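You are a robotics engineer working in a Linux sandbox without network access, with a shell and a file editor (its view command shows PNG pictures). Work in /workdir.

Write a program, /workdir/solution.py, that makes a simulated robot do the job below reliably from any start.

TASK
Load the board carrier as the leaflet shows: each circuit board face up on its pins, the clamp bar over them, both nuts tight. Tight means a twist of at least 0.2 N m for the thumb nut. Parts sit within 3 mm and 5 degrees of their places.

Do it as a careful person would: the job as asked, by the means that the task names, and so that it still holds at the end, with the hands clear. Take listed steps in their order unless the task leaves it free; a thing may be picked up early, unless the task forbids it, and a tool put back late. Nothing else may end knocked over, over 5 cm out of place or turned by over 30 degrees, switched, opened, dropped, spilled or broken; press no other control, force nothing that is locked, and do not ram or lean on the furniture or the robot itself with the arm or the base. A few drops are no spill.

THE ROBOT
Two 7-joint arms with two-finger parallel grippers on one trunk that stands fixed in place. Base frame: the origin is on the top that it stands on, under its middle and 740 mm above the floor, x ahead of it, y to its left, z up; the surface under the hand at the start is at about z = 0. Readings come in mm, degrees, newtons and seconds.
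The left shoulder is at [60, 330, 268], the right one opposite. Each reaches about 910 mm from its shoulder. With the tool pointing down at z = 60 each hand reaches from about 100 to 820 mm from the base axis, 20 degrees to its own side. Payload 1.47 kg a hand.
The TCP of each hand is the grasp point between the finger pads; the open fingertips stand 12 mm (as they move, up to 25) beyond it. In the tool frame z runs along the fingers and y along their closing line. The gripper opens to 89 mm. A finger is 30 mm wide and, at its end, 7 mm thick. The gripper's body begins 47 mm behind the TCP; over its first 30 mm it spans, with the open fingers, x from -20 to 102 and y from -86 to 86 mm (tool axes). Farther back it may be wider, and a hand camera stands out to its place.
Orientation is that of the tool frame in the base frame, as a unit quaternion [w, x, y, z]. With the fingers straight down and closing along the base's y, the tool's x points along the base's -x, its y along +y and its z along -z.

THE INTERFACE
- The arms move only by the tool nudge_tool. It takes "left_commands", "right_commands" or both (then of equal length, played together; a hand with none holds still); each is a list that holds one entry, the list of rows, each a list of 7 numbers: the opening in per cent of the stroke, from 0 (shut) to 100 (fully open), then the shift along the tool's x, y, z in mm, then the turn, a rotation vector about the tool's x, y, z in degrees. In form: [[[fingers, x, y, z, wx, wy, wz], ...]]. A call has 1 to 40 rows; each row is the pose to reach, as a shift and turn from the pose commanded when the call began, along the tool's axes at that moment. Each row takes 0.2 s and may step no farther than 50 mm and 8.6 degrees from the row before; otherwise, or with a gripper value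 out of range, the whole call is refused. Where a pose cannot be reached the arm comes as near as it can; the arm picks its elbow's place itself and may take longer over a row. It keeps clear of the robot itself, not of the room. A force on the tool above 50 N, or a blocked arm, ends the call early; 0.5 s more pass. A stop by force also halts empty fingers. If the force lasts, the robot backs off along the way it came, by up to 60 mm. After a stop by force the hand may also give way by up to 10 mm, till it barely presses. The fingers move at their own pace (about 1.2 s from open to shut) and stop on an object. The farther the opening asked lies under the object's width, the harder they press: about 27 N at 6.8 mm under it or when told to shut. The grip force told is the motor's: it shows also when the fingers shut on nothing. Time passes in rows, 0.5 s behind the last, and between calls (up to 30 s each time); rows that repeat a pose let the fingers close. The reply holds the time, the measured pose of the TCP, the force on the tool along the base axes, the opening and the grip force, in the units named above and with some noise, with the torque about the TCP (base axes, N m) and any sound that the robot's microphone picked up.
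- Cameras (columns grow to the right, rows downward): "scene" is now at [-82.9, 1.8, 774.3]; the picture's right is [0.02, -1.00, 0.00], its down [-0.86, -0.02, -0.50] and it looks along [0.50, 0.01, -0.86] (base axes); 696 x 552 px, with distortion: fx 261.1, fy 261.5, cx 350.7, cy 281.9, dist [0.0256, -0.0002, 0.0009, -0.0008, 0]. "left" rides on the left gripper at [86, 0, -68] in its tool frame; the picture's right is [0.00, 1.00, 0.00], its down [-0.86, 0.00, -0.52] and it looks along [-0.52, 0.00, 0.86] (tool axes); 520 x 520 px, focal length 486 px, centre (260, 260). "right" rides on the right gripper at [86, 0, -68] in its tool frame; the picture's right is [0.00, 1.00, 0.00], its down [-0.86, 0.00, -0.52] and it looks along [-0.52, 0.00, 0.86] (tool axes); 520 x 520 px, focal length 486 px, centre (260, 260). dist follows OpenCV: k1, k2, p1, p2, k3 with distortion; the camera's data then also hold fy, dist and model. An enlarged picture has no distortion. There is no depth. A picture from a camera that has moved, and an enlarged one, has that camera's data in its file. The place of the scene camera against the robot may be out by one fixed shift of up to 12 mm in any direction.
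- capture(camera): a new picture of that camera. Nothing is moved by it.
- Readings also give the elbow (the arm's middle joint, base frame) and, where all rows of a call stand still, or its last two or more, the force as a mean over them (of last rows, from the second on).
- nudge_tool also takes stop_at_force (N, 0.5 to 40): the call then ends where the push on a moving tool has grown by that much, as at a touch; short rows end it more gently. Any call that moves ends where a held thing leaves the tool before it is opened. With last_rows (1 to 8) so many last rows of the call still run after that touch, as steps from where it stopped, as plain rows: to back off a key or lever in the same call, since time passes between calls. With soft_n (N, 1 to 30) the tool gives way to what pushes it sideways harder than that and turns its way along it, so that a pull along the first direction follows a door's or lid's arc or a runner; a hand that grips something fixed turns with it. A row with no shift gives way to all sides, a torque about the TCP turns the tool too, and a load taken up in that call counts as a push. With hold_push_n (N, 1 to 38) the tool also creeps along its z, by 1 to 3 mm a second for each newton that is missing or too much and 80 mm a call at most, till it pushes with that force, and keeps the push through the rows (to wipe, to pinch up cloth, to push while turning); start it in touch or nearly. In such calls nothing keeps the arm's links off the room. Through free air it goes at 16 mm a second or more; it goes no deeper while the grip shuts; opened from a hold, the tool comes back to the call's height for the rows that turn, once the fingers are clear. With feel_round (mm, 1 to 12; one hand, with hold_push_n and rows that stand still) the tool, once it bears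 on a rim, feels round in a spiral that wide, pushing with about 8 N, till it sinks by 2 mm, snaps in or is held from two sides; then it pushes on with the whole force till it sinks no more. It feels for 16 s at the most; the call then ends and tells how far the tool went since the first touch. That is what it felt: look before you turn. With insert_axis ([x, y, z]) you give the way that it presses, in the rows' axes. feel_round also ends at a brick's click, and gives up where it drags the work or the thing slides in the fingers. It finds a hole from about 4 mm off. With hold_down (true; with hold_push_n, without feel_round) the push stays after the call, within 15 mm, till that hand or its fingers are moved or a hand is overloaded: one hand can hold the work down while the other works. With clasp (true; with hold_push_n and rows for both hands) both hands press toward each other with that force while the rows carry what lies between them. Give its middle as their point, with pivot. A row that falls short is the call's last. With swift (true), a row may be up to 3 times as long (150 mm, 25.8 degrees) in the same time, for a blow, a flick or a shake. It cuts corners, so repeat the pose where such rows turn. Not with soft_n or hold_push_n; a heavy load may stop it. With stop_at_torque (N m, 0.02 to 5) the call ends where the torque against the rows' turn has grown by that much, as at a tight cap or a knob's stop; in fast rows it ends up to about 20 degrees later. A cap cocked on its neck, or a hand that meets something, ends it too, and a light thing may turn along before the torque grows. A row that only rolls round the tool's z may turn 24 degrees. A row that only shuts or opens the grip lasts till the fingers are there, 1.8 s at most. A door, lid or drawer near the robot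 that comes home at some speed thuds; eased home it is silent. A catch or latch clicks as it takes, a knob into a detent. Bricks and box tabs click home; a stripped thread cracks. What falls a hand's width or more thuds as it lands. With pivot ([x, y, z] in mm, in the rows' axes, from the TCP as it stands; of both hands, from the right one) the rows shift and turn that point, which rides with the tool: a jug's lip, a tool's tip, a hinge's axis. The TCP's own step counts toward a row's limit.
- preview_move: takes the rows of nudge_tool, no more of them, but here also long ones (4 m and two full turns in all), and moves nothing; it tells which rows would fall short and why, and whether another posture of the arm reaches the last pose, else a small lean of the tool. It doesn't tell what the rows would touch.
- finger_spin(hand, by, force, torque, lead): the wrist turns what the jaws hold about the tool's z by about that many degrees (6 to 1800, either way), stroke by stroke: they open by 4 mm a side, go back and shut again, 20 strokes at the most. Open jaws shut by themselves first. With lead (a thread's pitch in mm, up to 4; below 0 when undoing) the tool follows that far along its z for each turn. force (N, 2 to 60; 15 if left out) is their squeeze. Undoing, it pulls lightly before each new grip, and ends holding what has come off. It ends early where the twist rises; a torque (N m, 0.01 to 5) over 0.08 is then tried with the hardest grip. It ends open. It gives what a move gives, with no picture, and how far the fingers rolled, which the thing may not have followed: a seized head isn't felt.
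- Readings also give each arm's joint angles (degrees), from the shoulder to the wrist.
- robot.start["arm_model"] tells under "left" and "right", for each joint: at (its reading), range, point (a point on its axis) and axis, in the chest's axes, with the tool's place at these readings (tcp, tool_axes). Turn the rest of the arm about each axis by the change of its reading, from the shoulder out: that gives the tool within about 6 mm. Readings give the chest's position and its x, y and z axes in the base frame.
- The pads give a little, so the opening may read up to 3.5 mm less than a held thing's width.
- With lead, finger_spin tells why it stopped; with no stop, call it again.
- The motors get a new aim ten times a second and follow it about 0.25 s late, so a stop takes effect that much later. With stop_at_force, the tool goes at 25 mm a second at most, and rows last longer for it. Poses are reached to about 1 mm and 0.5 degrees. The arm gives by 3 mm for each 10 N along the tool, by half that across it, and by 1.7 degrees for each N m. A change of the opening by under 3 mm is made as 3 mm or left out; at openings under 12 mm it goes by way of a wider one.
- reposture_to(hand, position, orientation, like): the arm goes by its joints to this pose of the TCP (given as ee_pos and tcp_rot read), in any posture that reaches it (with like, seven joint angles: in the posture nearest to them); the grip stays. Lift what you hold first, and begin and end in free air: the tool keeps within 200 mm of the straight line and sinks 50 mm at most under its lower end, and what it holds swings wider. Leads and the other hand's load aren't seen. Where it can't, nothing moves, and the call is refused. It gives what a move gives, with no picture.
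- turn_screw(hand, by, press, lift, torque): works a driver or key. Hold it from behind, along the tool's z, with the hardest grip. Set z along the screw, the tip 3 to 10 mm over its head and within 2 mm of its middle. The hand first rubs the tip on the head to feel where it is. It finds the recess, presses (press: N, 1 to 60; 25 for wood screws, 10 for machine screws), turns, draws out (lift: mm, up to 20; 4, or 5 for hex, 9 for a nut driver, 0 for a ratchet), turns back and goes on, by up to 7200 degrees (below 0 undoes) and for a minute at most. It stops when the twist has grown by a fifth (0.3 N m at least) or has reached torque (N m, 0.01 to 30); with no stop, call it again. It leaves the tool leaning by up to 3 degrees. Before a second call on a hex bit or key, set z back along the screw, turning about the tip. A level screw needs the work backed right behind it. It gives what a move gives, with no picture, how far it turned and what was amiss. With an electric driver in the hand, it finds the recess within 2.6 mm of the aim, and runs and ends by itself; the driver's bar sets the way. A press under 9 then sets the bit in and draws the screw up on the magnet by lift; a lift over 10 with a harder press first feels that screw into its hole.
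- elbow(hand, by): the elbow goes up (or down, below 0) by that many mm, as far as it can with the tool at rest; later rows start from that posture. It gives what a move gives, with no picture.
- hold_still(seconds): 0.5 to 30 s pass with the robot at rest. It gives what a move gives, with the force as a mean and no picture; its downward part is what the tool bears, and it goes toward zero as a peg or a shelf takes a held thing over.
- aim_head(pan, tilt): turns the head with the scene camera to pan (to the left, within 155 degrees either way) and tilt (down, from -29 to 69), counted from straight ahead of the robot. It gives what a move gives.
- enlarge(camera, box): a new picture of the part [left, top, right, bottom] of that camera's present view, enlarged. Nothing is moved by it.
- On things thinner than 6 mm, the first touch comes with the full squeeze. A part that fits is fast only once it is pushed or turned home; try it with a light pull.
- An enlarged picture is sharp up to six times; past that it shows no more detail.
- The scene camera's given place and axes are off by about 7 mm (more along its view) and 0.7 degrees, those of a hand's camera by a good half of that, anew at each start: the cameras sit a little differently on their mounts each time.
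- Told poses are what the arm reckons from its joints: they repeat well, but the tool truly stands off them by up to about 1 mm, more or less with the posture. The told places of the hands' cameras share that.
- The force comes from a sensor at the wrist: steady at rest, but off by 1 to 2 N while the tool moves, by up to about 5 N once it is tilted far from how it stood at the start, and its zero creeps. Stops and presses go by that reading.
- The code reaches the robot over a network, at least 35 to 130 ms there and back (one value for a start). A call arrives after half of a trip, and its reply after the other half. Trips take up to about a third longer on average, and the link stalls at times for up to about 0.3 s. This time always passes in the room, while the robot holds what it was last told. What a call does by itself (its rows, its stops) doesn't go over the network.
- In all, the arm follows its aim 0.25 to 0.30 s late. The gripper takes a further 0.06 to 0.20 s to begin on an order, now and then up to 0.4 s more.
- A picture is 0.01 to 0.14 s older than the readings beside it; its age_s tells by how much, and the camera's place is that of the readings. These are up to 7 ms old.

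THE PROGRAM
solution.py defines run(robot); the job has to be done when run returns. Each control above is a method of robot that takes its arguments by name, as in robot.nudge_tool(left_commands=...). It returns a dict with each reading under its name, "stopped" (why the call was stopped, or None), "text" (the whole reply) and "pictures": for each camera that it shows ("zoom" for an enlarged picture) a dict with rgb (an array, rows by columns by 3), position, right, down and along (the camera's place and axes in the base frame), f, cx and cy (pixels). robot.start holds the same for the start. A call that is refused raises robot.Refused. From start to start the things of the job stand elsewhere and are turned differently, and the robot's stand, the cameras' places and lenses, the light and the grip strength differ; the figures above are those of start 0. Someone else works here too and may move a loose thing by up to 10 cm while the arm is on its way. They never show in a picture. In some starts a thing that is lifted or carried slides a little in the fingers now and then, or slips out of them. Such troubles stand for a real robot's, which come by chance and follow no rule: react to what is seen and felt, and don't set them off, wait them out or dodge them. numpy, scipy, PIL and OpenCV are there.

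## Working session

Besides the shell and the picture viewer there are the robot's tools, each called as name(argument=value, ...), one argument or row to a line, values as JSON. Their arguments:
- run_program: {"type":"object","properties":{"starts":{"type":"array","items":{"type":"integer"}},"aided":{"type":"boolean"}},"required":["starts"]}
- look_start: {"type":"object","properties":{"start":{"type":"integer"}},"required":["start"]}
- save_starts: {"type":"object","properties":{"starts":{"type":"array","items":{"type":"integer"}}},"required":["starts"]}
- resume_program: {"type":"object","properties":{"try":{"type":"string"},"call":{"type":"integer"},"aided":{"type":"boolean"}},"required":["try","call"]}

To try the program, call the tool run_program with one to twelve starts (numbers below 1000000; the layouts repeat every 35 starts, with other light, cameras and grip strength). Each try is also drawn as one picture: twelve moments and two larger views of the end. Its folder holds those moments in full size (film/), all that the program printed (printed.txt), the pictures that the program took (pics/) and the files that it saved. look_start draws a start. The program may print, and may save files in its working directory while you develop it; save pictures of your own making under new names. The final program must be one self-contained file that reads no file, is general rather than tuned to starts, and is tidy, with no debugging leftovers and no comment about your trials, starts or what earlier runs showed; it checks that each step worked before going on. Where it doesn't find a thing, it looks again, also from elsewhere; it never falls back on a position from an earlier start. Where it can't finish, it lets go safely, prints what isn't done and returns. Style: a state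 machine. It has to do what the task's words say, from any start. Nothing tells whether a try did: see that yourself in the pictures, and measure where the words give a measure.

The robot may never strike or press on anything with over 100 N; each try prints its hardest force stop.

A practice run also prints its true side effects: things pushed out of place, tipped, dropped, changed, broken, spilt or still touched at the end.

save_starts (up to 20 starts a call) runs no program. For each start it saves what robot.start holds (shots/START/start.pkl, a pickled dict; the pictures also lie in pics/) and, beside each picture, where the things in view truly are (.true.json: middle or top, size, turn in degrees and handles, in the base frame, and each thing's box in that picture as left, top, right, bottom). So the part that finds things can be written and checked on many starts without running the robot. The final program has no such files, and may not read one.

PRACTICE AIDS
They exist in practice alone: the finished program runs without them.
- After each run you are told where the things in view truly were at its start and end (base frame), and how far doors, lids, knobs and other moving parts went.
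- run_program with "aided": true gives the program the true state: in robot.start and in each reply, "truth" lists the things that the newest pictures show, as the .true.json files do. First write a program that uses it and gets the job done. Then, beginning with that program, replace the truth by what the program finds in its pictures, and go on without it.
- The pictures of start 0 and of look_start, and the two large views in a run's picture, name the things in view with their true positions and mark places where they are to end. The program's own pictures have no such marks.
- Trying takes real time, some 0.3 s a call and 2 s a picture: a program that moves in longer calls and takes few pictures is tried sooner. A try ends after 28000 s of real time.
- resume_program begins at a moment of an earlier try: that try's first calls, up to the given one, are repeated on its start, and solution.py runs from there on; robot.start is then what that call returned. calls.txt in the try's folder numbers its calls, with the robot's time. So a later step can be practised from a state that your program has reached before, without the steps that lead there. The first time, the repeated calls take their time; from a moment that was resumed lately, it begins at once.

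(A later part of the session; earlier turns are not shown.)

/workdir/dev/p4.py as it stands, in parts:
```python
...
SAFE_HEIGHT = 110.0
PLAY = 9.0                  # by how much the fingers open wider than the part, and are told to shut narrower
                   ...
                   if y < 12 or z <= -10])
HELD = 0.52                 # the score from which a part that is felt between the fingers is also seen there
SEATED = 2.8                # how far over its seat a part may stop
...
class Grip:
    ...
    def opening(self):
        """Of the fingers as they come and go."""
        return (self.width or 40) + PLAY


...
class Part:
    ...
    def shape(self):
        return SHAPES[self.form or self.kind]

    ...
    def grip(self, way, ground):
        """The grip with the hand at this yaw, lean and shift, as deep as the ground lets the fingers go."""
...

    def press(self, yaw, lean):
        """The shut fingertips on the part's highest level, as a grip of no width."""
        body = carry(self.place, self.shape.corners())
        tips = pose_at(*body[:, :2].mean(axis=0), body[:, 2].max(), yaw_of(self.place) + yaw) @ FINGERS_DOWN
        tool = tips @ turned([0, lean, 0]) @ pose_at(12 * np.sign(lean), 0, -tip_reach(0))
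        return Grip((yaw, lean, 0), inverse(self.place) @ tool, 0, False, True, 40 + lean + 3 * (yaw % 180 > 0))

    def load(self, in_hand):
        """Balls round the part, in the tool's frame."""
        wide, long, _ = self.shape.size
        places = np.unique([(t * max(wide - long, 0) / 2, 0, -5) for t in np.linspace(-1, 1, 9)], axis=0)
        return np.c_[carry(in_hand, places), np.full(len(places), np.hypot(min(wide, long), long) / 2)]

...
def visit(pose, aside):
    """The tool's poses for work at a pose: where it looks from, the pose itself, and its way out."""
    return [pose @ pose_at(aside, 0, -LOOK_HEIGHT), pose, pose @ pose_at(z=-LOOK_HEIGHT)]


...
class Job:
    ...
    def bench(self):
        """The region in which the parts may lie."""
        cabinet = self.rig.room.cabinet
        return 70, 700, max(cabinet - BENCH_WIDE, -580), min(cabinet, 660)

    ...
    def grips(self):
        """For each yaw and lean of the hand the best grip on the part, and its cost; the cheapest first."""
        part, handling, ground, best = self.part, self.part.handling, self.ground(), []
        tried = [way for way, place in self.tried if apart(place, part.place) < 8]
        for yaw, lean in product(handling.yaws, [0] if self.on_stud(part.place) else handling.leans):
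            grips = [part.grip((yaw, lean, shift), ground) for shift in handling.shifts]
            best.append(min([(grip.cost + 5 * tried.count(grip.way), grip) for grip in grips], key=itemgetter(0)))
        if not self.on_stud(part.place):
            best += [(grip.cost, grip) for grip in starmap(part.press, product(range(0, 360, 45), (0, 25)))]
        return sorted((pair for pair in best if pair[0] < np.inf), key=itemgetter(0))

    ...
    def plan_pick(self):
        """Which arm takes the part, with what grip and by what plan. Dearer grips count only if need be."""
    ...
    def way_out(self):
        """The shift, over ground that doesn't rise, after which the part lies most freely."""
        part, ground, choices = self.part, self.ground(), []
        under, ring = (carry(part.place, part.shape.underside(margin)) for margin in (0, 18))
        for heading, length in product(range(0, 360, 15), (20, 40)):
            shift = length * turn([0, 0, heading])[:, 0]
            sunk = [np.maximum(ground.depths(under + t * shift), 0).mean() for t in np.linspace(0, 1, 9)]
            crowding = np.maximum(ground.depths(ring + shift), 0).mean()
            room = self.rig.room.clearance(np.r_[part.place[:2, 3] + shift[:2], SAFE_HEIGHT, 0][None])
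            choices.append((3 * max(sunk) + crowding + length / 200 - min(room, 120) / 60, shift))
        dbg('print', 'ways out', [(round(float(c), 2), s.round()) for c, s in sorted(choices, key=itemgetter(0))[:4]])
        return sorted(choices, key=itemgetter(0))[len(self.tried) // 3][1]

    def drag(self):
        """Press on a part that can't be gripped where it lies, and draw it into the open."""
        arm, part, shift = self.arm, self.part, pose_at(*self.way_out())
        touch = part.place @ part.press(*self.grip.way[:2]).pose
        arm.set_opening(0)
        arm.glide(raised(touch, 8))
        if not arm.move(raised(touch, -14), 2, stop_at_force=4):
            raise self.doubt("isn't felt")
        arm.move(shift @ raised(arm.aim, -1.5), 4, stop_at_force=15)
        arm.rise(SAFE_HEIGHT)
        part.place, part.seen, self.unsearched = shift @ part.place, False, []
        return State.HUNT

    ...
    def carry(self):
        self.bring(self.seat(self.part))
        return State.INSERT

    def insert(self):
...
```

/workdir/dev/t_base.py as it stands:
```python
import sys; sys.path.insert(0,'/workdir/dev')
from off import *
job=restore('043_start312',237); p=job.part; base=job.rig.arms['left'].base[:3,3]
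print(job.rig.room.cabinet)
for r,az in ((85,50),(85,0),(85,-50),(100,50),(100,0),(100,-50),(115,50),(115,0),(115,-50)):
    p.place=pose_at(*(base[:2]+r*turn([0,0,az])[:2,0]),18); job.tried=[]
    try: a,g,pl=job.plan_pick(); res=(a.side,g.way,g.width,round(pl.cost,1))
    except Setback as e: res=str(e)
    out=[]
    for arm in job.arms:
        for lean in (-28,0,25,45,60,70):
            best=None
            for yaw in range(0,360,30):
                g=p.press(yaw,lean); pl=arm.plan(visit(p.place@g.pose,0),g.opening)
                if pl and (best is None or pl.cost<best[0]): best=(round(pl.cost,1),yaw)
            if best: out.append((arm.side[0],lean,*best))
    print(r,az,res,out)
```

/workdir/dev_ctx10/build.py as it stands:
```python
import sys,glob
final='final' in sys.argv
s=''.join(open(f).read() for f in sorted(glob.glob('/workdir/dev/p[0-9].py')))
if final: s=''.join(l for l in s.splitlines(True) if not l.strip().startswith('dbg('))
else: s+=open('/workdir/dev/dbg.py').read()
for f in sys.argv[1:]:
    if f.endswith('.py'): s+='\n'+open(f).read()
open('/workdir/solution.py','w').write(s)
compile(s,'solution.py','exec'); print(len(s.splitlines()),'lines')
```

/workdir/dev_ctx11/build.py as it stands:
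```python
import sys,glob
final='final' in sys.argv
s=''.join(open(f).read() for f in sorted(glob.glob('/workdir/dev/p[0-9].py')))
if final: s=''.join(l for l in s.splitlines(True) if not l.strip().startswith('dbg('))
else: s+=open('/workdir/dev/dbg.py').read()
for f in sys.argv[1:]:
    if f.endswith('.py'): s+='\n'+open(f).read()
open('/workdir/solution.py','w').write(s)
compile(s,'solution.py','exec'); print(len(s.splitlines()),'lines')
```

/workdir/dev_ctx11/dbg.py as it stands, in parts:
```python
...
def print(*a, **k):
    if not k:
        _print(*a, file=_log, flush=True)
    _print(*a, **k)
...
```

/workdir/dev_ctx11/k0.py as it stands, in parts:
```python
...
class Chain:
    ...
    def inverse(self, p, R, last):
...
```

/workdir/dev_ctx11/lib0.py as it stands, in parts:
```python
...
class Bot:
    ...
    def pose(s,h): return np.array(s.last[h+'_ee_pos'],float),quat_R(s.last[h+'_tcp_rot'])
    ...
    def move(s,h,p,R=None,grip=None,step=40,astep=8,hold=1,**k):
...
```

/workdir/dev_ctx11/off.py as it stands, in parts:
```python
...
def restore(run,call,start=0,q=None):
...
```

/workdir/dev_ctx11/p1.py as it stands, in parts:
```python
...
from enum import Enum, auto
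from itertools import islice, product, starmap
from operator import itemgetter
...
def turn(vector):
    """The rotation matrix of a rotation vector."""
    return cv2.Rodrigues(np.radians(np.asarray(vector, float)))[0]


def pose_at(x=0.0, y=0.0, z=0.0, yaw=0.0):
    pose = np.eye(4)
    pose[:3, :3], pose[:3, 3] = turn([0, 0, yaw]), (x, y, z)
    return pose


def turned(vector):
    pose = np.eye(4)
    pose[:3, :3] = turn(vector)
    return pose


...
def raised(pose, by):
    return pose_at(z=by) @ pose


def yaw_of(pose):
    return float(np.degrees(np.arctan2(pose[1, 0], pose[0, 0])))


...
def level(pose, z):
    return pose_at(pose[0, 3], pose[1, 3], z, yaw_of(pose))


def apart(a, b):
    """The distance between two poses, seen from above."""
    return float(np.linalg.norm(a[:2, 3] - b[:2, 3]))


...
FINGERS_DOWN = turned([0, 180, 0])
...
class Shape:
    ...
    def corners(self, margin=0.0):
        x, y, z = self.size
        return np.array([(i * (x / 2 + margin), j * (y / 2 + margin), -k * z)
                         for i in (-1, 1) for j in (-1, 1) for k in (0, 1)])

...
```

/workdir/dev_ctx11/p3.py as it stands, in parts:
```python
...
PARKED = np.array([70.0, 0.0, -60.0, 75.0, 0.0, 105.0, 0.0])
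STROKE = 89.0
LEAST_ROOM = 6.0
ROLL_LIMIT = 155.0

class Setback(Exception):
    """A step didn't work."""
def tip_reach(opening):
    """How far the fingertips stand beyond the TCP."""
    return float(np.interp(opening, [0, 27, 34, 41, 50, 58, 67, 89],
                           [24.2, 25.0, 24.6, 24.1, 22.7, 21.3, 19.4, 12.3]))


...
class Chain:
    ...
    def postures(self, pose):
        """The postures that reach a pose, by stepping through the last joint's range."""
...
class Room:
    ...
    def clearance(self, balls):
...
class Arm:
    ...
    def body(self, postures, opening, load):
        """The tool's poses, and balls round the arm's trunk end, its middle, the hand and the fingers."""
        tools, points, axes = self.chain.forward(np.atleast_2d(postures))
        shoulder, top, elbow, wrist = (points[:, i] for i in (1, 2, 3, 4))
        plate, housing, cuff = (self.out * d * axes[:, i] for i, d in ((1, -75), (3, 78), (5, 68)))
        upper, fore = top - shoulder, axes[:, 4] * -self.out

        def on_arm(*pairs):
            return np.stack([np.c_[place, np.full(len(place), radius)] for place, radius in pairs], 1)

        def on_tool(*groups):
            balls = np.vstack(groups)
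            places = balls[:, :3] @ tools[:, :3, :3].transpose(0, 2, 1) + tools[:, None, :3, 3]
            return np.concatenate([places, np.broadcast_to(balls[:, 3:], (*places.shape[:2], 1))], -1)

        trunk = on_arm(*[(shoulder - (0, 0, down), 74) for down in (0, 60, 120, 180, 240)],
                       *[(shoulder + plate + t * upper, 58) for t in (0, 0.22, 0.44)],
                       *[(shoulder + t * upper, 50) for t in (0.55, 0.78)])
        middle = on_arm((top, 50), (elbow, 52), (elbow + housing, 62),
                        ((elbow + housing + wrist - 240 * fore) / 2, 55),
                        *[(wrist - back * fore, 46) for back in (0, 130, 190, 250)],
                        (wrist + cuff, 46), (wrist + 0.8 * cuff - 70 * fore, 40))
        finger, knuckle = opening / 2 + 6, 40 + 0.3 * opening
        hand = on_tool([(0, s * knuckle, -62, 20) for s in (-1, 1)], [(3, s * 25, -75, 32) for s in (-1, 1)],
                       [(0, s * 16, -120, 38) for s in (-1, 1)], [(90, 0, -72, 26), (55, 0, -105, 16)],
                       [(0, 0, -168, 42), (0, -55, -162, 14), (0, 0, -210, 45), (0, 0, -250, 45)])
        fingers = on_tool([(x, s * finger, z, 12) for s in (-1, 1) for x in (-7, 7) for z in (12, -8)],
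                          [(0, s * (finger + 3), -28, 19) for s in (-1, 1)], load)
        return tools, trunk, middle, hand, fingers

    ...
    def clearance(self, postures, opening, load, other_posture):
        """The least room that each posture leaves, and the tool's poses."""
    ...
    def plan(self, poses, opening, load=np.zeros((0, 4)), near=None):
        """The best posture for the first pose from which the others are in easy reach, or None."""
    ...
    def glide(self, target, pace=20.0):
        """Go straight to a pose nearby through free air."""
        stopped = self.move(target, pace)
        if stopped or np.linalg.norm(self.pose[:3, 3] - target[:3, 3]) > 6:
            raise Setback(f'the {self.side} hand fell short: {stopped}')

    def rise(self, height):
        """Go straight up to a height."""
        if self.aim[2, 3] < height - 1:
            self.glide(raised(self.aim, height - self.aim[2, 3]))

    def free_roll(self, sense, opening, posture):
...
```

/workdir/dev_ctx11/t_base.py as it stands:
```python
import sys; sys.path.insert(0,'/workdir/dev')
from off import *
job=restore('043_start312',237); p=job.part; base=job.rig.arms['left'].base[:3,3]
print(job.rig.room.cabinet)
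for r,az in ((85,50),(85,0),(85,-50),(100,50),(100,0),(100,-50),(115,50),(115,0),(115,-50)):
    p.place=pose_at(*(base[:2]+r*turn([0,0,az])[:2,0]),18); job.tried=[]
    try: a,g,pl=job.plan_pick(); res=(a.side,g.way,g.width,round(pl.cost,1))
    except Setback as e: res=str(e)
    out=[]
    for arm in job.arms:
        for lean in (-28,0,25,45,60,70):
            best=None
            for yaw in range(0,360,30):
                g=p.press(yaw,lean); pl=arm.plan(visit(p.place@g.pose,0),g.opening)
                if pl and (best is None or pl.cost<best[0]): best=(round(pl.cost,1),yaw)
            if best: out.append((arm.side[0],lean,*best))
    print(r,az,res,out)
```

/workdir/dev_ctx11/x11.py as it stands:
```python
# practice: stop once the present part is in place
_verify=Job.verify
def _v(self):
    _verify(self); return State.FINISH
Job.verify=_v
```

```bash
cd /workdir && python - <<'E'
import sys; sys.path.insert(0,'/workdir/dev'); from ed import *
sub(p3,'''        """Go straight up to a height."""
        if self.aim[2, 3] < height - 1:
            self.glide(raised(self.aim, height - self.aim[2, 3]))
''','''        """Go up to a height: straight or, where the arm can't, on a slant toward the middle of the bench."""
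        for slant in np.sign(400 - self.aim[0, 3]) * np.array([0, 0.5, 1.5]):
            lack = height - self.aim[2, 3]
            if lack > 1 and self.move(pose_at(slant * lack, 0, lack) @ self.aim):
                break
        if self.pose[2, 3] < height - 6:
            raise Setback(f"the {self.side} hand can't get up")
''')
E
python dev/t_base.py; cat o1.txt | awk '{print $2,$3,($4=="NONE"?"NONE":"found")}' | sort | uniq -c; grep hidden o1.txt | grep -v NONE
```

```text
590.0
85 50 the first nut seems out of reach []
85 0 the first nut seems out of reach [('l', 60, 5.0, 0), ('l', 70, 4.3, 0)]
85 -50 the first nut seems out of reach []
100 50 ('left', (210, -28, 0), 26, 6.9) []
100 0 ('right', (180, -15, 0), 26, 3.7) [('l', -28, 7.5, 180), ('l', 60, 3.2, 0), ('l', 70, 2.7, 0), ('r', -28, 3.7, 180), ('r', 70, 3.4, 330)]
100 -50 ('right', (120, -15, 0), 26, 5.1) [('l', 60, 4.2, 300), ('r', 60, 2.1, 300)]
115 50 ('left', (210, -28, 0), 26, 3.1) [('l', -28, 5.8, 210), ('l', 45, 8.6, 30), ('l', 60, 3.6, 0), ('l', 70, 3.1, 0)]
115 0 ('right', (180, -15, 0), 26, 0.9) [('l', -28, 3.1, 180), ('l', 45, 3.7, 330), ('l', 60, 2.1, 0), ('l', 70, 2.1, 0), ('r', -28, 1.3, 180), ('r', 45, 2.5, 330), ('r', 60, 1.6, 330), ('r', 70, 2.2, 330)]
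115 -50 ('right', (120, -15, 0), 26, 2.0) [('l', 45, 4.8, 330), ('l', 60, 3.5, 330), ('r', 45, 2.5, 300), ('r', 60, 2.1, 300)]
      3 APPR shows found
     63 HUNT hidden NONE
      4 HUNT shows NONE
     14 HUNT shows found
```

```bash
cd /workdir && python - <<'E'
import sys; sys.path.insert(0,'/workdir/dev'); from ed import *
sub(p4,"        return (self.width or 40) + PLAY\n","        return self.width + PLAY\n")
sub(p4,'''    def press(self, yaw, lean):
        """The shut fingertips on the part's highest level, as a grip of no width."""
        body = carry(self.place, self.shape.corners())
        tips = pose_at(*body[:, :2].mean(axis=0), body[:, 2].max(), yaw_of(self.place) + yaw) @ FINGERS_DOWN
        tool = tips @ turned([0, lean, 0]) @ pose_at(12 * np.sign(lean), 0, -tip_reach(0))
        return Grip((yaw, lean, 0), inverse(self.place) @ tool, 0, False, True, 40 + lean + 3 * (yaw % 180 > 0))
''','''    def press(self, way):
        """The shut fingertips on the part's highest level, as a grip of no width."""
        (yaw, lean, shift), body = way, carry(self.place, self.shape.corners())
        tips = pose_at(*body[:, :2].mean(axis=0), body[:, 2].max(), yaw_of(self.place) + yaw) @ FINGERS_DOWN
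        tool = tips @ pose_at(shift) @ turned([0, lean, 0]) @ pose_at(12 * np.sign(lean), 0, -tip_reach(0))
        return Grip(way, inverse(self.place) @ tool, 0, False, True, 40 + lean + 3 * (yaw % 180 > 0))
''')
sub(p4,"""            best += [(grip.cost, grip) for grip in starmap(part.press, product(range(0, 360, 45), (0, 25)))]
""","""            ways = [(yaw, lean, shift) for yaw in range(0, 360, 30) for lean, shift in PRESSES]
            best += [(grip.cost + 5 * tried.count(grip.way), grip) for grip in map(part.press, ways)]
""")
sub(p4,"part.press(*self.grip.way[:2]).pose","part.press(self.grip.way).pose")
sub(p4,"""HELD = 0.52 ""","""PRESSES = [(0, 0), (25, 0), (60, -8)]      # leans and shifts of a hand that draws a part along
HELD = 0.52 """)
sub(p1,"from itertools import islice, product, starmap","from itertools import islice, product")
sub(p4,"""            room = self.rig.room.clearance(np.r_[part.place[:2, 3] + shift[:2], SAFE_HEIGHT, 0][None])
            choices.append((3 * max(sunk) + crowding + length / 200 - min(room, 120) / 60, shift))
""","""            spot = pose_at(*shift) @ level(part.place, SAFE_HEIGHT)
            room = min(120, self.rig.room.clearance(np.r_[spot[:3, 3], 0][None]),
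                       *(apart(spot, arm.base) - BASE_RADIUS for arm in self.arms))
            choices.append((3 * max(sunk) + crowding + length / 200 - room / 60, shift))
""")
sub(p3,"LEAST_ROOM = 6.0\n","BASE_RADIUS = 74.0\nLEAST_ROOM = 6.0\n")
sub(p3,"(0, 0, down), 74)","(0, 0, down), BASE_RADIUS)")
E
cat > dev/t_base.py <<'E'
import sys; sys.path.insert(0,'/workdir/dev')
from off import *
job=restore('043_start312',237); p=job.part; base=job.rig.arms['left'].base[:3,3]
print(job.rig.room.cabinet)
for r in (75,85,100,115):
  for az in (75,50,25,0,-25,-50,-75):
    p.place=pose_at(*(base[:2]+r*turn([0,0,az])[:2,0]),18); job.tried=[]; t0=time.time()
    try:
        a,g,pl=job.plan_pick(); res=(a.side,g.way,g.width,round(pl.cost,1))
        if not g.width: res+=(((p.place@g.pose@pose_at(-12*np.sign(g.way[1]),0,tip_reach(0)))[:3,3]-p.place[:3,3]).round(),job.way_out().round())
    except Setback as e: res=str(e)
    print(r,az,res,'%.1fs'%(time.time()-t0))
E
python dev/t_base.py
```

```text
590.0
75 75 the first nut seems out of reach 0.9s
75 50 the first nut seems out of reach 0.9s
75 25 the first nut seems out of reach 1.1s
75 0 the first nut seems out of reach 1.2s
75 -25 the first nut seems out of reach 1.4s
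75 -50 the first nut seems out of reach 1.5s
75 -75 the first nut seems out of reach 1.5s
85 75 the first nut seems out of reach 0.8s
85 50 the first nut seems out of reach 0.9s
85 25 ('left', (30, 60, -8), 0, 5.7, array([7., 4., 0.]), array([35., 20.,  0.])) 1.2s
85 0 ('left', (0, 60, -8), 0, 4.5, array([8., 0., 0.]), array([40.,  0.,  0.])) 1.0s
85 -25 ('right', (330, 60, -8), 0, 2.9, array([ 7., -4.,  0.]), array([ 35., -20.,   0.])) 1.4s
85 -50 ('right', (300, 60, -8), 0, 3.0, array([ 4., -7.,  0.]), array([ 28., -28.,   0.])) 1.6s
85 -75 ('right', (300, 60, -8), 0, 3.2, array([ 4., -7.,  0.]), array([ 10., -39.,   0.])) 1.6s
100 75 ('left', (0, 60, -8), 0, 4.3, array([8., 0., 0.]), array([10., 39.,  0.])) 0.6s
100 50 ('left', (210, -28, 0), 26, 6.9) 0.6s
100 25 ('left', (210, -28, 0), 26, 5.6) 0.9s
100 0 ('right', (180, -15, 0), 26, 3.7) 0.6s
100 -25 ('right', (150, -15, 0), 26, 4.3) 0.7s
100 -50 ('right', (120, -15, 0), 26, 5.1) 0.7s
100 -75 ('right', (120, -15, 0), 26, 5.9) 0.9s
115 75 ('left', (210, -28, 0), 26, 7.7) 0.6s
115 50 ('left', (210, -28, 0), 26, 3.1) 0.8s
115 25 ('left', (210, -28, 0), 26, 2.8) 1.2s
115 0 ('right', (180, -15, 0), 26, 0.9) 0.7s
115 -25 ('right', (150, -15, 0), 26, 1.2) 1.0s
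115 -50 ('right', (120, -15, 0), 26, 2.0) 1.2s
115 -75 ('right', (120, -15, 0), 26, 2.3) 1.2s
```

```bash
cd /workdir && python - <<'E'
import sys; sys.path.insert(0,'/workdir/dev'); from ed import *
sub(p4,"PRESSES = [(0, 0), (25, 0), (60, -8)]      # leans","PRESSES = [(0, 0), (25, 0), (-28, 8), (60, -8)]     # leans")
sub(p4,"40 + lean + 3","40 + abs(lean) + 3")
E
python dev/t_base.py; grep LIMIT runs/045*/log.txt | cut -c1-110 | head -70
```

```text
590.0
75 75 the first nut seems out of reach 0.9s
75 50 the first nut seems out of reach 1.0s
75 25 the first nut seems out of reach 1.3s
75 0 the first nut seems out of reach 1.5s
75 -25 the first nut seems out of reach 1.6s
75 -50 the first nut seems out of reach 1.6s
75 -75 the first nut seems out of reach 1.7s
85 75 the first nut seems out of reach 0.9s
85 50 the first nut seems out of reach 1.0s
85 25 ('left', (30, 60, -8), 0, 5.7, array([7., 4., 0.]), array([35., 20.,  0.])) 1.2s
85 0 ('left', (0, 60, -8), 0, 4.5, array([8., 0., 0.]), array([40.,  0.,  0.])) 1.1s
85 -25 ('right', (330, 60, -8), 0, 2.9, array([ 7., -4.,  0.]), array([ 35., -20.,   0.])) 1.5s
85 -50 ('right', (300, 60, -8), 0, 3.0, array([ 4., -7.,  0.]), array([ 28., -28.,   0.])) 1.7s
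85 -75 ('right', (300, 60, -8), 0, 3.2, array([ 4., -7.,  0.]), array([ 10., -39.,   0.])) 1.9s
100 75 ('left', (0, 60, -8), 0, 4.3, array([8., 0., 0.]), array([10., 39.,  0.])) 0.7s
100 50 ('left', (210, -28, 0), 26, 6.9) 0.6s
100 25 ('left', (210, -28, 0), 26, 5.6) 0.9s
100 0 ('right', (180, -15, 0), 26, 3.7) 0.6s
100 -25 ('right', (150, -15, 0), 26, 4.3) 0.7s
100 -50 ('right', (120, -15, 0), 26, 5.1) 0.7s
100 -75 ('right', (120, -15, 0), 26, 5.9) 1.0s
115 75 ('left', (210, -28, 0), 26, 7.7) 0.6s
115 50 ('left', (210, -28, 0), 26, 3.1) 0.8s
115 25 ('left', (210, -28, 0), 26, 2.8) 1.3s
115 0 ('right', (180, -15, 0), 26, 0.9) 0.8s
115 -25 ('right', (150, -15, 0), 26, 1.2) 1.1s
115 -50 ('right', (120, -15, 0), 26, 2.0) 1.3s
115 -75 ('right', (120, -15, 0), 26, 2.3) 1.4s
LIMIT right o 35 yaw 180 lean 0 z 8 az 0 row 18 last ok r 125 my room [7.22] | right hand would fall short: ro
LIMIT right o 35 yaw 180 lean 0 z 20 az 0 row 18 last ok r 125 my room [7.09] | right hand would fall short: r
LIMIT right o 35 yaw 180 lean 0 z 45 az 0 row 18 last ok r 125 my room [6.91] | right hand would fall short: r
LIMIT right o 35 yaw 180 lean 0 z 20 az 45 row 1 last ok r 170 my room None | right hand would fall short: row
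LIMIT right o 35 yaw 180 lean 0 z 20 az -45 row 20 last ok r 119 my room [-2.] | right hand would fall short: 
LIMIT right o 35 yaw 180 lean -15 z 8 az 0 row 25 last ok r 99 my room [12.04] | right hand would fall short: 
LIMIT right o 35 yaw 180 lean -15 z 20 az 0 row 25 last ok r 99 my room [12.04] | right hand would fall short:
LIMIT right o 35 yaw 180 lean -15 z 45 az 0 row 25 last ok r 99 my room [16.06] | right hand would fall short:
LIMIT right o 35 yaw 180 lean -15 z 20 az 45 row 1 last ok r 155 my room None | right hand would fall short: r
LIMIT right o 35 yaw 180 lean -15 z 20 az -45 row 23 last ok r 104 my room [-0.05] | right hand would fall sho
LIMIT right o 35 yaw 180 lean -28 z 8 az 0 row 32 last ok r 84 my room [-32.08] | right hand would fall short:
LIMIT right o 35 yaw 180 lean -28 z 20 az 0 row 30 last ok r 90 my room [-8.08] | right hand would fall short:
LIMIT right o 35 yaw 180 lean -28 z 45 az 0 row 28 last ok r 96 my room [16.29] | right hand would fall short:
LIMIT right o 35 yaw 180 lean -28 z 20 az 45 row 1 last ok r 170 my room None | right hand would fall short: r
LIMIT right o 35 yaw 180 lean -28 z 20 az -45 row 26 last ok r 102 my room [-8.09] | right hand would fall sho
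LIMIT right o 35 yaw 90 lean 0 z 8 az 0 row 9 last ok r 152 my room [7.85] | right hand would fall short: row 
LIMIT right o 35 yaw 90 lean 0 z 20 az 0 row 9 last ok r 152 my room [9.33] | right hand would fall short: row
LIMIT right o 35 yaw 90 lean 0 z 45 az 0 row 13 last ok r 140 my room [-2.78] | right hand would fall short: r
LIMIT right o 35 yaw 90 lean 0 z 20 az 45 row 1 last ok r 170 my room None | right hand would fall short: row 
LIMIT right o 35 yaw 90 lean 0 z 20 az -45 row 22 last ok r 114 my room [-7.84] | right hand would fall short:
LIMIT right o 0 yaw 180 lean -15 z 8 az 0 row 25 last ok r 99 my room [9.31] | right hand would fall short: ro
LIMIT right o 0 yaw 180 lean -15 z 20 az 0 row 25 last ok r 99 my room [9.27] | right hand would fall short: r
LIMIT right o 0 yaw 180 lean -15 z 45 az 0 row 25 last ok r 99 my room [13.52] | right hand would fall short: 
LIMIT right o 0 yaw 180 lean -15 z 20 az 45 row 1 last ok r 155 my room None | right hand would fall short: ro
LIMIT right o 0 yaw 180 lean -15 z 20 az -45 row 24 last ok r 101 my room [6.12] | right hand would fall short
LIMIT right o 0 yaw 330 lean 60 z 8 az 0 row 33 last ok r 75 my room [-25.75] | right hand would fall short: r
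LIMIT right o 0 yaw 330 lean 60 z 20 az 0 row 25 last ok r 92 my room [-1.75] | right hand would fall short: r
LIMIT right o 0 yaw 330 lean 60 z 45 az 0 row 25 last ok r 92 my room [14.26] | right hand would fall short: r
LIMIT right o 0 yaw 330 lean 60 z 20 az 45 row 25 last ok r 92 my room [-1.74] | right hand would fall short: 
LIMIT right o 0 yaw 330 lean 60 z 20 az -45 row 28 last ok r 86 my room [-1.77] | right hand would fall short:
LIMIT right o 60 yaw 180 lean 0 z 8 az 0 row 17 last ok r 128 my room [9.82] | right hand would fall short: ro
LIMIT right o 60 yaw 180 lean 0 z 20 az 0 row 17 last ok r 128 my room [10.48] | right hand would fall short: 
LIMIT right o 60 yaw 180 lean 0 z 45 az 0 row 17 last ok r 128 my room [9.6] | right hand would fall short: ro
LIMIT right o 60 yaw 180 lean 0 z 20 az 45 row 1 last ok r 170 my room None | right hand would fall short: row
LIMIT right o 60 yaw 180 lean 0 z 20 az -45 row 18 last ok r 125 my room [1.02] | right hand would fall short:
LIMIT right o 60 yaw -90 lean 0 z 8 az 0 row 6 last ok r 161 my room [9.11] | right hand would fall short: row
LIMIT right o 60 yaw -90 lean 0 z 20 az 0 row 8 last ok r 155 my room [4.27] | right hand would fall short: ro
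LIMIT right o 60 yaw -90 lean 0 z 45 az 0 row 10 last ok r 149 my room [-0.65] | right hand would fall short: 
LIMIT right o 60 yaw -90 lean 0 z 20 az 45 row 1 last ok r 170 my room None | right hand would fall short: row
LIMIT right o 60 yaw -90 lean 0 z 20 az -45 row 19 last ok r 122 my room [-9.83] | right hand would fall short
LIMIT left o 0 yaw 180 lean -28 z 8 az 0 row 31 last ok r 87 my room [-92.67] | left hand would fall short: ro
LIMIT left o 0 yaw 180 lean -28 z 20 az 0 row 29 last ok r 93 my room [-77.93] | left hand would fall short: r
LIMIT left o 0 yaw 180 lean -28 z 45 az 0 row 28 last ok r 96 my room [-41.34] | left hand would fall short: r
LIMIT left o 0 yaw 180 lean -28 z 20 az 45 row 30 last ok r 90 my room None | left hand would fall short: row 
LIMIT left o 0 yaw 180 lean -28 z 20 az -45 row 31 last ok r 87 my room None | left hand would fall short: row
LIMIT left o 0 yaw 0 lean 45 z 8 az 0 row 33 last ok r 78 my room [-17.28] | left hand would fall short: row 3
LIMIT left o 0 yaw 0 lean 45 z 20 az 0 row 28 last ok r 91 my room [-4.78] | left hand would fall short: row 2
LIMIT left o 0 yaw 0 lean 45 z 45 az 0 row 27 last ok r 93 my room [1.84] | left hand would fall short: row 27
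LIMIT left o 0 yaw 0 lean 45 z 20 az 45 row 30 last ok r 86 my room [-11.15] | left hand would fall short: row
LIMIT left o 0 yaw 0 lean 45 z 20 az -45 row 30 last ok r 86 my room [-11.13] | left hand would fall short: ro
LIMIT left o 0 yaw 0 lean 60 z 8 az 0 row 35 last ok r 71 my room [-25.72] | left hand would fall short: row 3
LIMIT left o 0 yaw 0 lean 60 z 20 az 0 row 26 last ok r 90 my room [-1.73] | left hand would fall short: row 2
LIMIT left o 0 yaw 0 lean 60 z 45 az 0 row 26 last ok r 90 my room [15.75] | left hand would fall short: row 2
LIMIT left o 0 yaw 0 lean 60 z 20 az 45 row 28 last ok r 86 my room [-1.73] | left hand would fall short: row 
LIMIT left o 0 yaw 0 lean 60 z 20 az -45 row 28 last ok r 86 my room [-1.74] | left hand would fall short: row
LIMIT left o 0 yaw 330 lean 60 z 8 az 0 row 35 last ok r 75 my room [-25.72] | left hand would fall short: row
LIMIT left o 0 yaw 330 lean 60 z 20 az 0 row 29 last ok r 93 my room [-1.72] | left hand would fall short: row
LIMIT left o 0 yaw 330 lean 60 z 45 az 0 row 29 last ok r 93 my room [14.5] | left hand would fall short: row 
LIMIT left o 0 yaw 330 lean 60 z 20 az 45 row 29 last ok r 93 my room [-1.71] | left hand would fall short: ro
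LIMIT left o 0 yaw 330 lean 60 z 20 az -45 row 31 last ok r 87 my room [-1.73] | left hand would fall short: r
LIMIT left o 0 yaw 0 lean 70 z 8 az 0 row None last ok r None my room None | every row is in reach
LIMIT left o 0 yaw 0 lean 70 z 20 az 0 row 24 last ok r 88 my room [-32.63] | left hand would fall short: row 
LIMIT left o 0 yaw 0 lean 70 z 45 az 0 row 24 last ok r 88 my room [15.21] | left hand would fall short: row 2
LIMIT left o 0 yaw 0 lean 70 z 20 az 45 row 26 last ok r 85 my room [-32.62] | left hand would fall short: row
LIMIT left o 0 yaw 0 lean 70 z 20 az -45 row 26 last ok r 85 my room [-32.63] | left hand would fall short: ro
LIMIT left o 35 yaw 180 lean -28 z 8 az 0 row 32 last ok r 84 my room [-94.32] | left hand would fall short: r
LIMIT left o 35 yaw 180 lean -28 z 20 az 0 row 30 last ok r 90 my room [-84.07] | left hand would fall short: 
LIMIT left o 35 yaw 180 lean -28 z 45 az 0 row 29 last ok r 93 my room [-58.52] | left hand would fall short: 
LIMIT left o 35 yaw 180 lean -28 z 20 az 45 row 26 last ok r 102 my room [-35.08] | left hand would fall short
LIMIT left o 35 yaw 180 lean -28 z 20 az -45 row 26 last ok r 102 my room [-111.8] | left hand would fall shor
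```

```bash
cd /workdir && cat > /tmp/tb.py <<'E'
import sys; sys.path.insert(0,'/workdir/dev')
from off import *
job=restore('043_start312',237); p=job.part; base=job.rig.arms['left'].base[:3,3]
p.place=pose_at(114,396,18)
for lean in (-28,-40,25,45,60,70):
  for sh in (8,10,12):
    out=[]
    for yaw in range(0,360,15):
      for arm in job.arms:
        g=p.press((yaw,lean,-np.sign(lean)*sh)); tool=p.place@g.pose
        q=arm.chain.postures(tool)
        if len(q):
            room=arm.clearance(q,g.opening,arm.load[:0],PARKED)[0]
            if room.max()>-3: out.append((arm.side[0],yaw,round(float(room.max()),1),arm.plan(visit(tool,0),g.opening) is not None))
    print(lean,sh,out)
E
python /tmp/tb.py
```

```text
-28 8 []
-28 10 [('l', 225, -1.4, False), ('l', 240, -2.1, False)]
-28 12 [('l', 210, -2.1, False), ('l', 225, 0.6, False), ('l', 240, -0.1, False), ('l', 255, -2.8, False)]
-40 8 []
-40 10 []
-40 12 []
25 8 []
25 10 []
25 12 []
45 8 []
45 10 []
45 12 []
60 8 [('l', 0, -0.8, False), ('l', 15, 2.7, False), ('l', 30, 6.1, False)]
60 10 [('l', 0, 0.7, False), ('l', 15, 4.5, False), ('l', 30, 8.0, False)]
60 12 [('l', 0, 2.2, False), ('l', 15, 6.3, True), ('l', 30, 9.9, False), ('l', 345, -2.1, False)]
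70 8 [('l', 0, 2.0, False), ('l', 15, 6.1, True), ('l', 30, 9.8, False), ('l', 345, -2.3, False)]
70 10 [('l', 0, 3.6, False), ('l', 15, 7.9, True), ('l', 30, 11.7, False), ('l', 345, -1.1, False)]
70 12 [('l', 0, 5.1, False), ('l', 15, 9.7, True), ('l', 30, 13.7, False), ('l', 345, 0.1, False)]
```

```bash
cd /workdir && python - <<'E'
import sys; sys.path.insert(0,'/workdir/dev'); from ed import *
sub(p4,"(25, 0), (-28, 8), (60, -8)]     # leans","(25, 0), (55, -8), (70, -8)]    # leans")
sub(p4,"40 + abs(lean) + 3","40 + lean + 3")
sub(p4,"for yaw in range(0, 360, 30) for lean, shift in PRESSES","for yaw in range(0, 360, 15) for lean, shift in PRESSES")
E
python dev/t_base.py | head -16; python dev/resumes.py 043_start312:244 043_start288:130 && python dev/build.py dev/_resume.py dev/x11.py
```

```text
590.0
75 75 the first nut seems out of reach 2.2s
75 50 the first nut seems out of reach 2.2s
75 25 the first nut seems out of reach 2.5s
75 0 the first nut seems out of reach 2.8s
75 -25 the first nut seems out of reach 2.9s
75 -50 the first nut seems out of reach 3.0s
75 -75 the first nut seems out of reach 3.1s
85 75 the first nut seems out of reach 2.3s
85 50 the first nut seems out of reach 2.2s
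85 25 ('left', (30, 55, -8), 0, 5.4, array([7., 4., 0.]), array([35., 20.,  0.])) 1.9s
85 0 ('left', (0, 55, -8), 0, 4.9, array([8., 0., 0.]), array([40.,  0.,  0.])) 1.3s
85 -25 ('right', (330, 55, -8), 0, 3.2, array([ 7., -4.,  0.]), array([ 35., -20.,   0.])) 2.2s
85 -50 ('right', (315, 55, -8), 0, 3.2, array([ 6., -6.,  0.]), array([ 28., -28.,   0.])) 2.4s
85 -75 ('right', (285, 55, -8), 0, 3.8, array([ 2., -8.,  0.]), array([ 10., -39.,   0.])) 2.5s
100 75 ('left', (0, 55, -8), 0, 4.8, array([8., 0., 0.]), array([10., 39.,  0.])) 0.8s
1986 lines
```

resume_program(
  try="runs/043_start312",
  call=244,
  aided=true,
)

```text
start 312: the program ran to its end; ended at 970 s after 298 calls; force stops 0; side effects: none; picture: runs/046_start312/film.png
truly, at the start (base frame, mm): board carrier middle [216.0, 25.0, 20.0], turned -110.0 degrees; narrow circuit board middle [367.0, 357.0, 16.0], turned -87.0 degrees; large circuit board middle [321.0, -248.0, 16.0], turned -114.0 degrees; small circuit board middle [271.0, 351.0, 16.0], turned -87.0 degrees; square circuit board middle [372.0, 273.0, 16.0], turned -87.0 degrees; square circuit board middle [408.0, -287.0, 16.0], turned 66.0 degrees; narrow circuit board middle [287.0, -325.0, 16.0], turned 66.0 degrees; large circuit board middle [276.0, 268.0, 16.0], turned 93.0 degrees; small circuit board middle [374.0, -363.0, 16.0], turned 66.0 degrees; clamp bar middle [501.0, -41.0, 6.0], turned 89.0 degrees; thumb nut middle [157.0, 350.0, 9.0], turned 0.0 degrees; thumb nut middle [393.0, -62.0, 9.0], turned 14.0 degrees; leaflet middle [645.0, -29.0, 133.0], turned -89.0 degrees; board rest middle [347.0, -306.0, 8.0], turned -114.0 degrees; board rest middle [322.0, 312.0, 8.0], turned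 -87.0 degrees
truly, at the end (base frame, mm): board carrier middle [216.0, 25.0, 20.0], turned -110.0 degrees; narrow circuit board middle [295.0, 112.0, 22.0], turned -111.0 degrees; large circuit board middle [271.0, 46.0, 22.0], turned -110.0 degrees; small circuit board middle [236.0, -15.0, 22.0], turned -110.0 degrees; square circuit board middle [212.0, -82.0, 22.0], turned -110.0 degrees; square circuit board middle [220.0, 131.0, 22.0], turned 70.0 degrees; narrow circuit board middle [186.0, 69.0, 22.0], turned 70.0 degrees; large circuit board middle [162.0, 4.0, 22.0], turned 70.0 degrees; small circuit board middle [148.0, -66.0, 22.0], turned 70.0 degrees; clamp bar middle [216.0, 25.0, 29.0], turned 70.0 degrees; thumb nut middle [267.0, 162.0, 45.0], turned 90.0 degrees; thumb nut middle [393.0, -62.0, 9.0], turned 14.0 degrees
approach: the first nut isn't where it was
approach: the first nut seems out of reach
approach: the first nut seems out of reach
Not done: the second nut isn't in place; the first nut isn't tight
```

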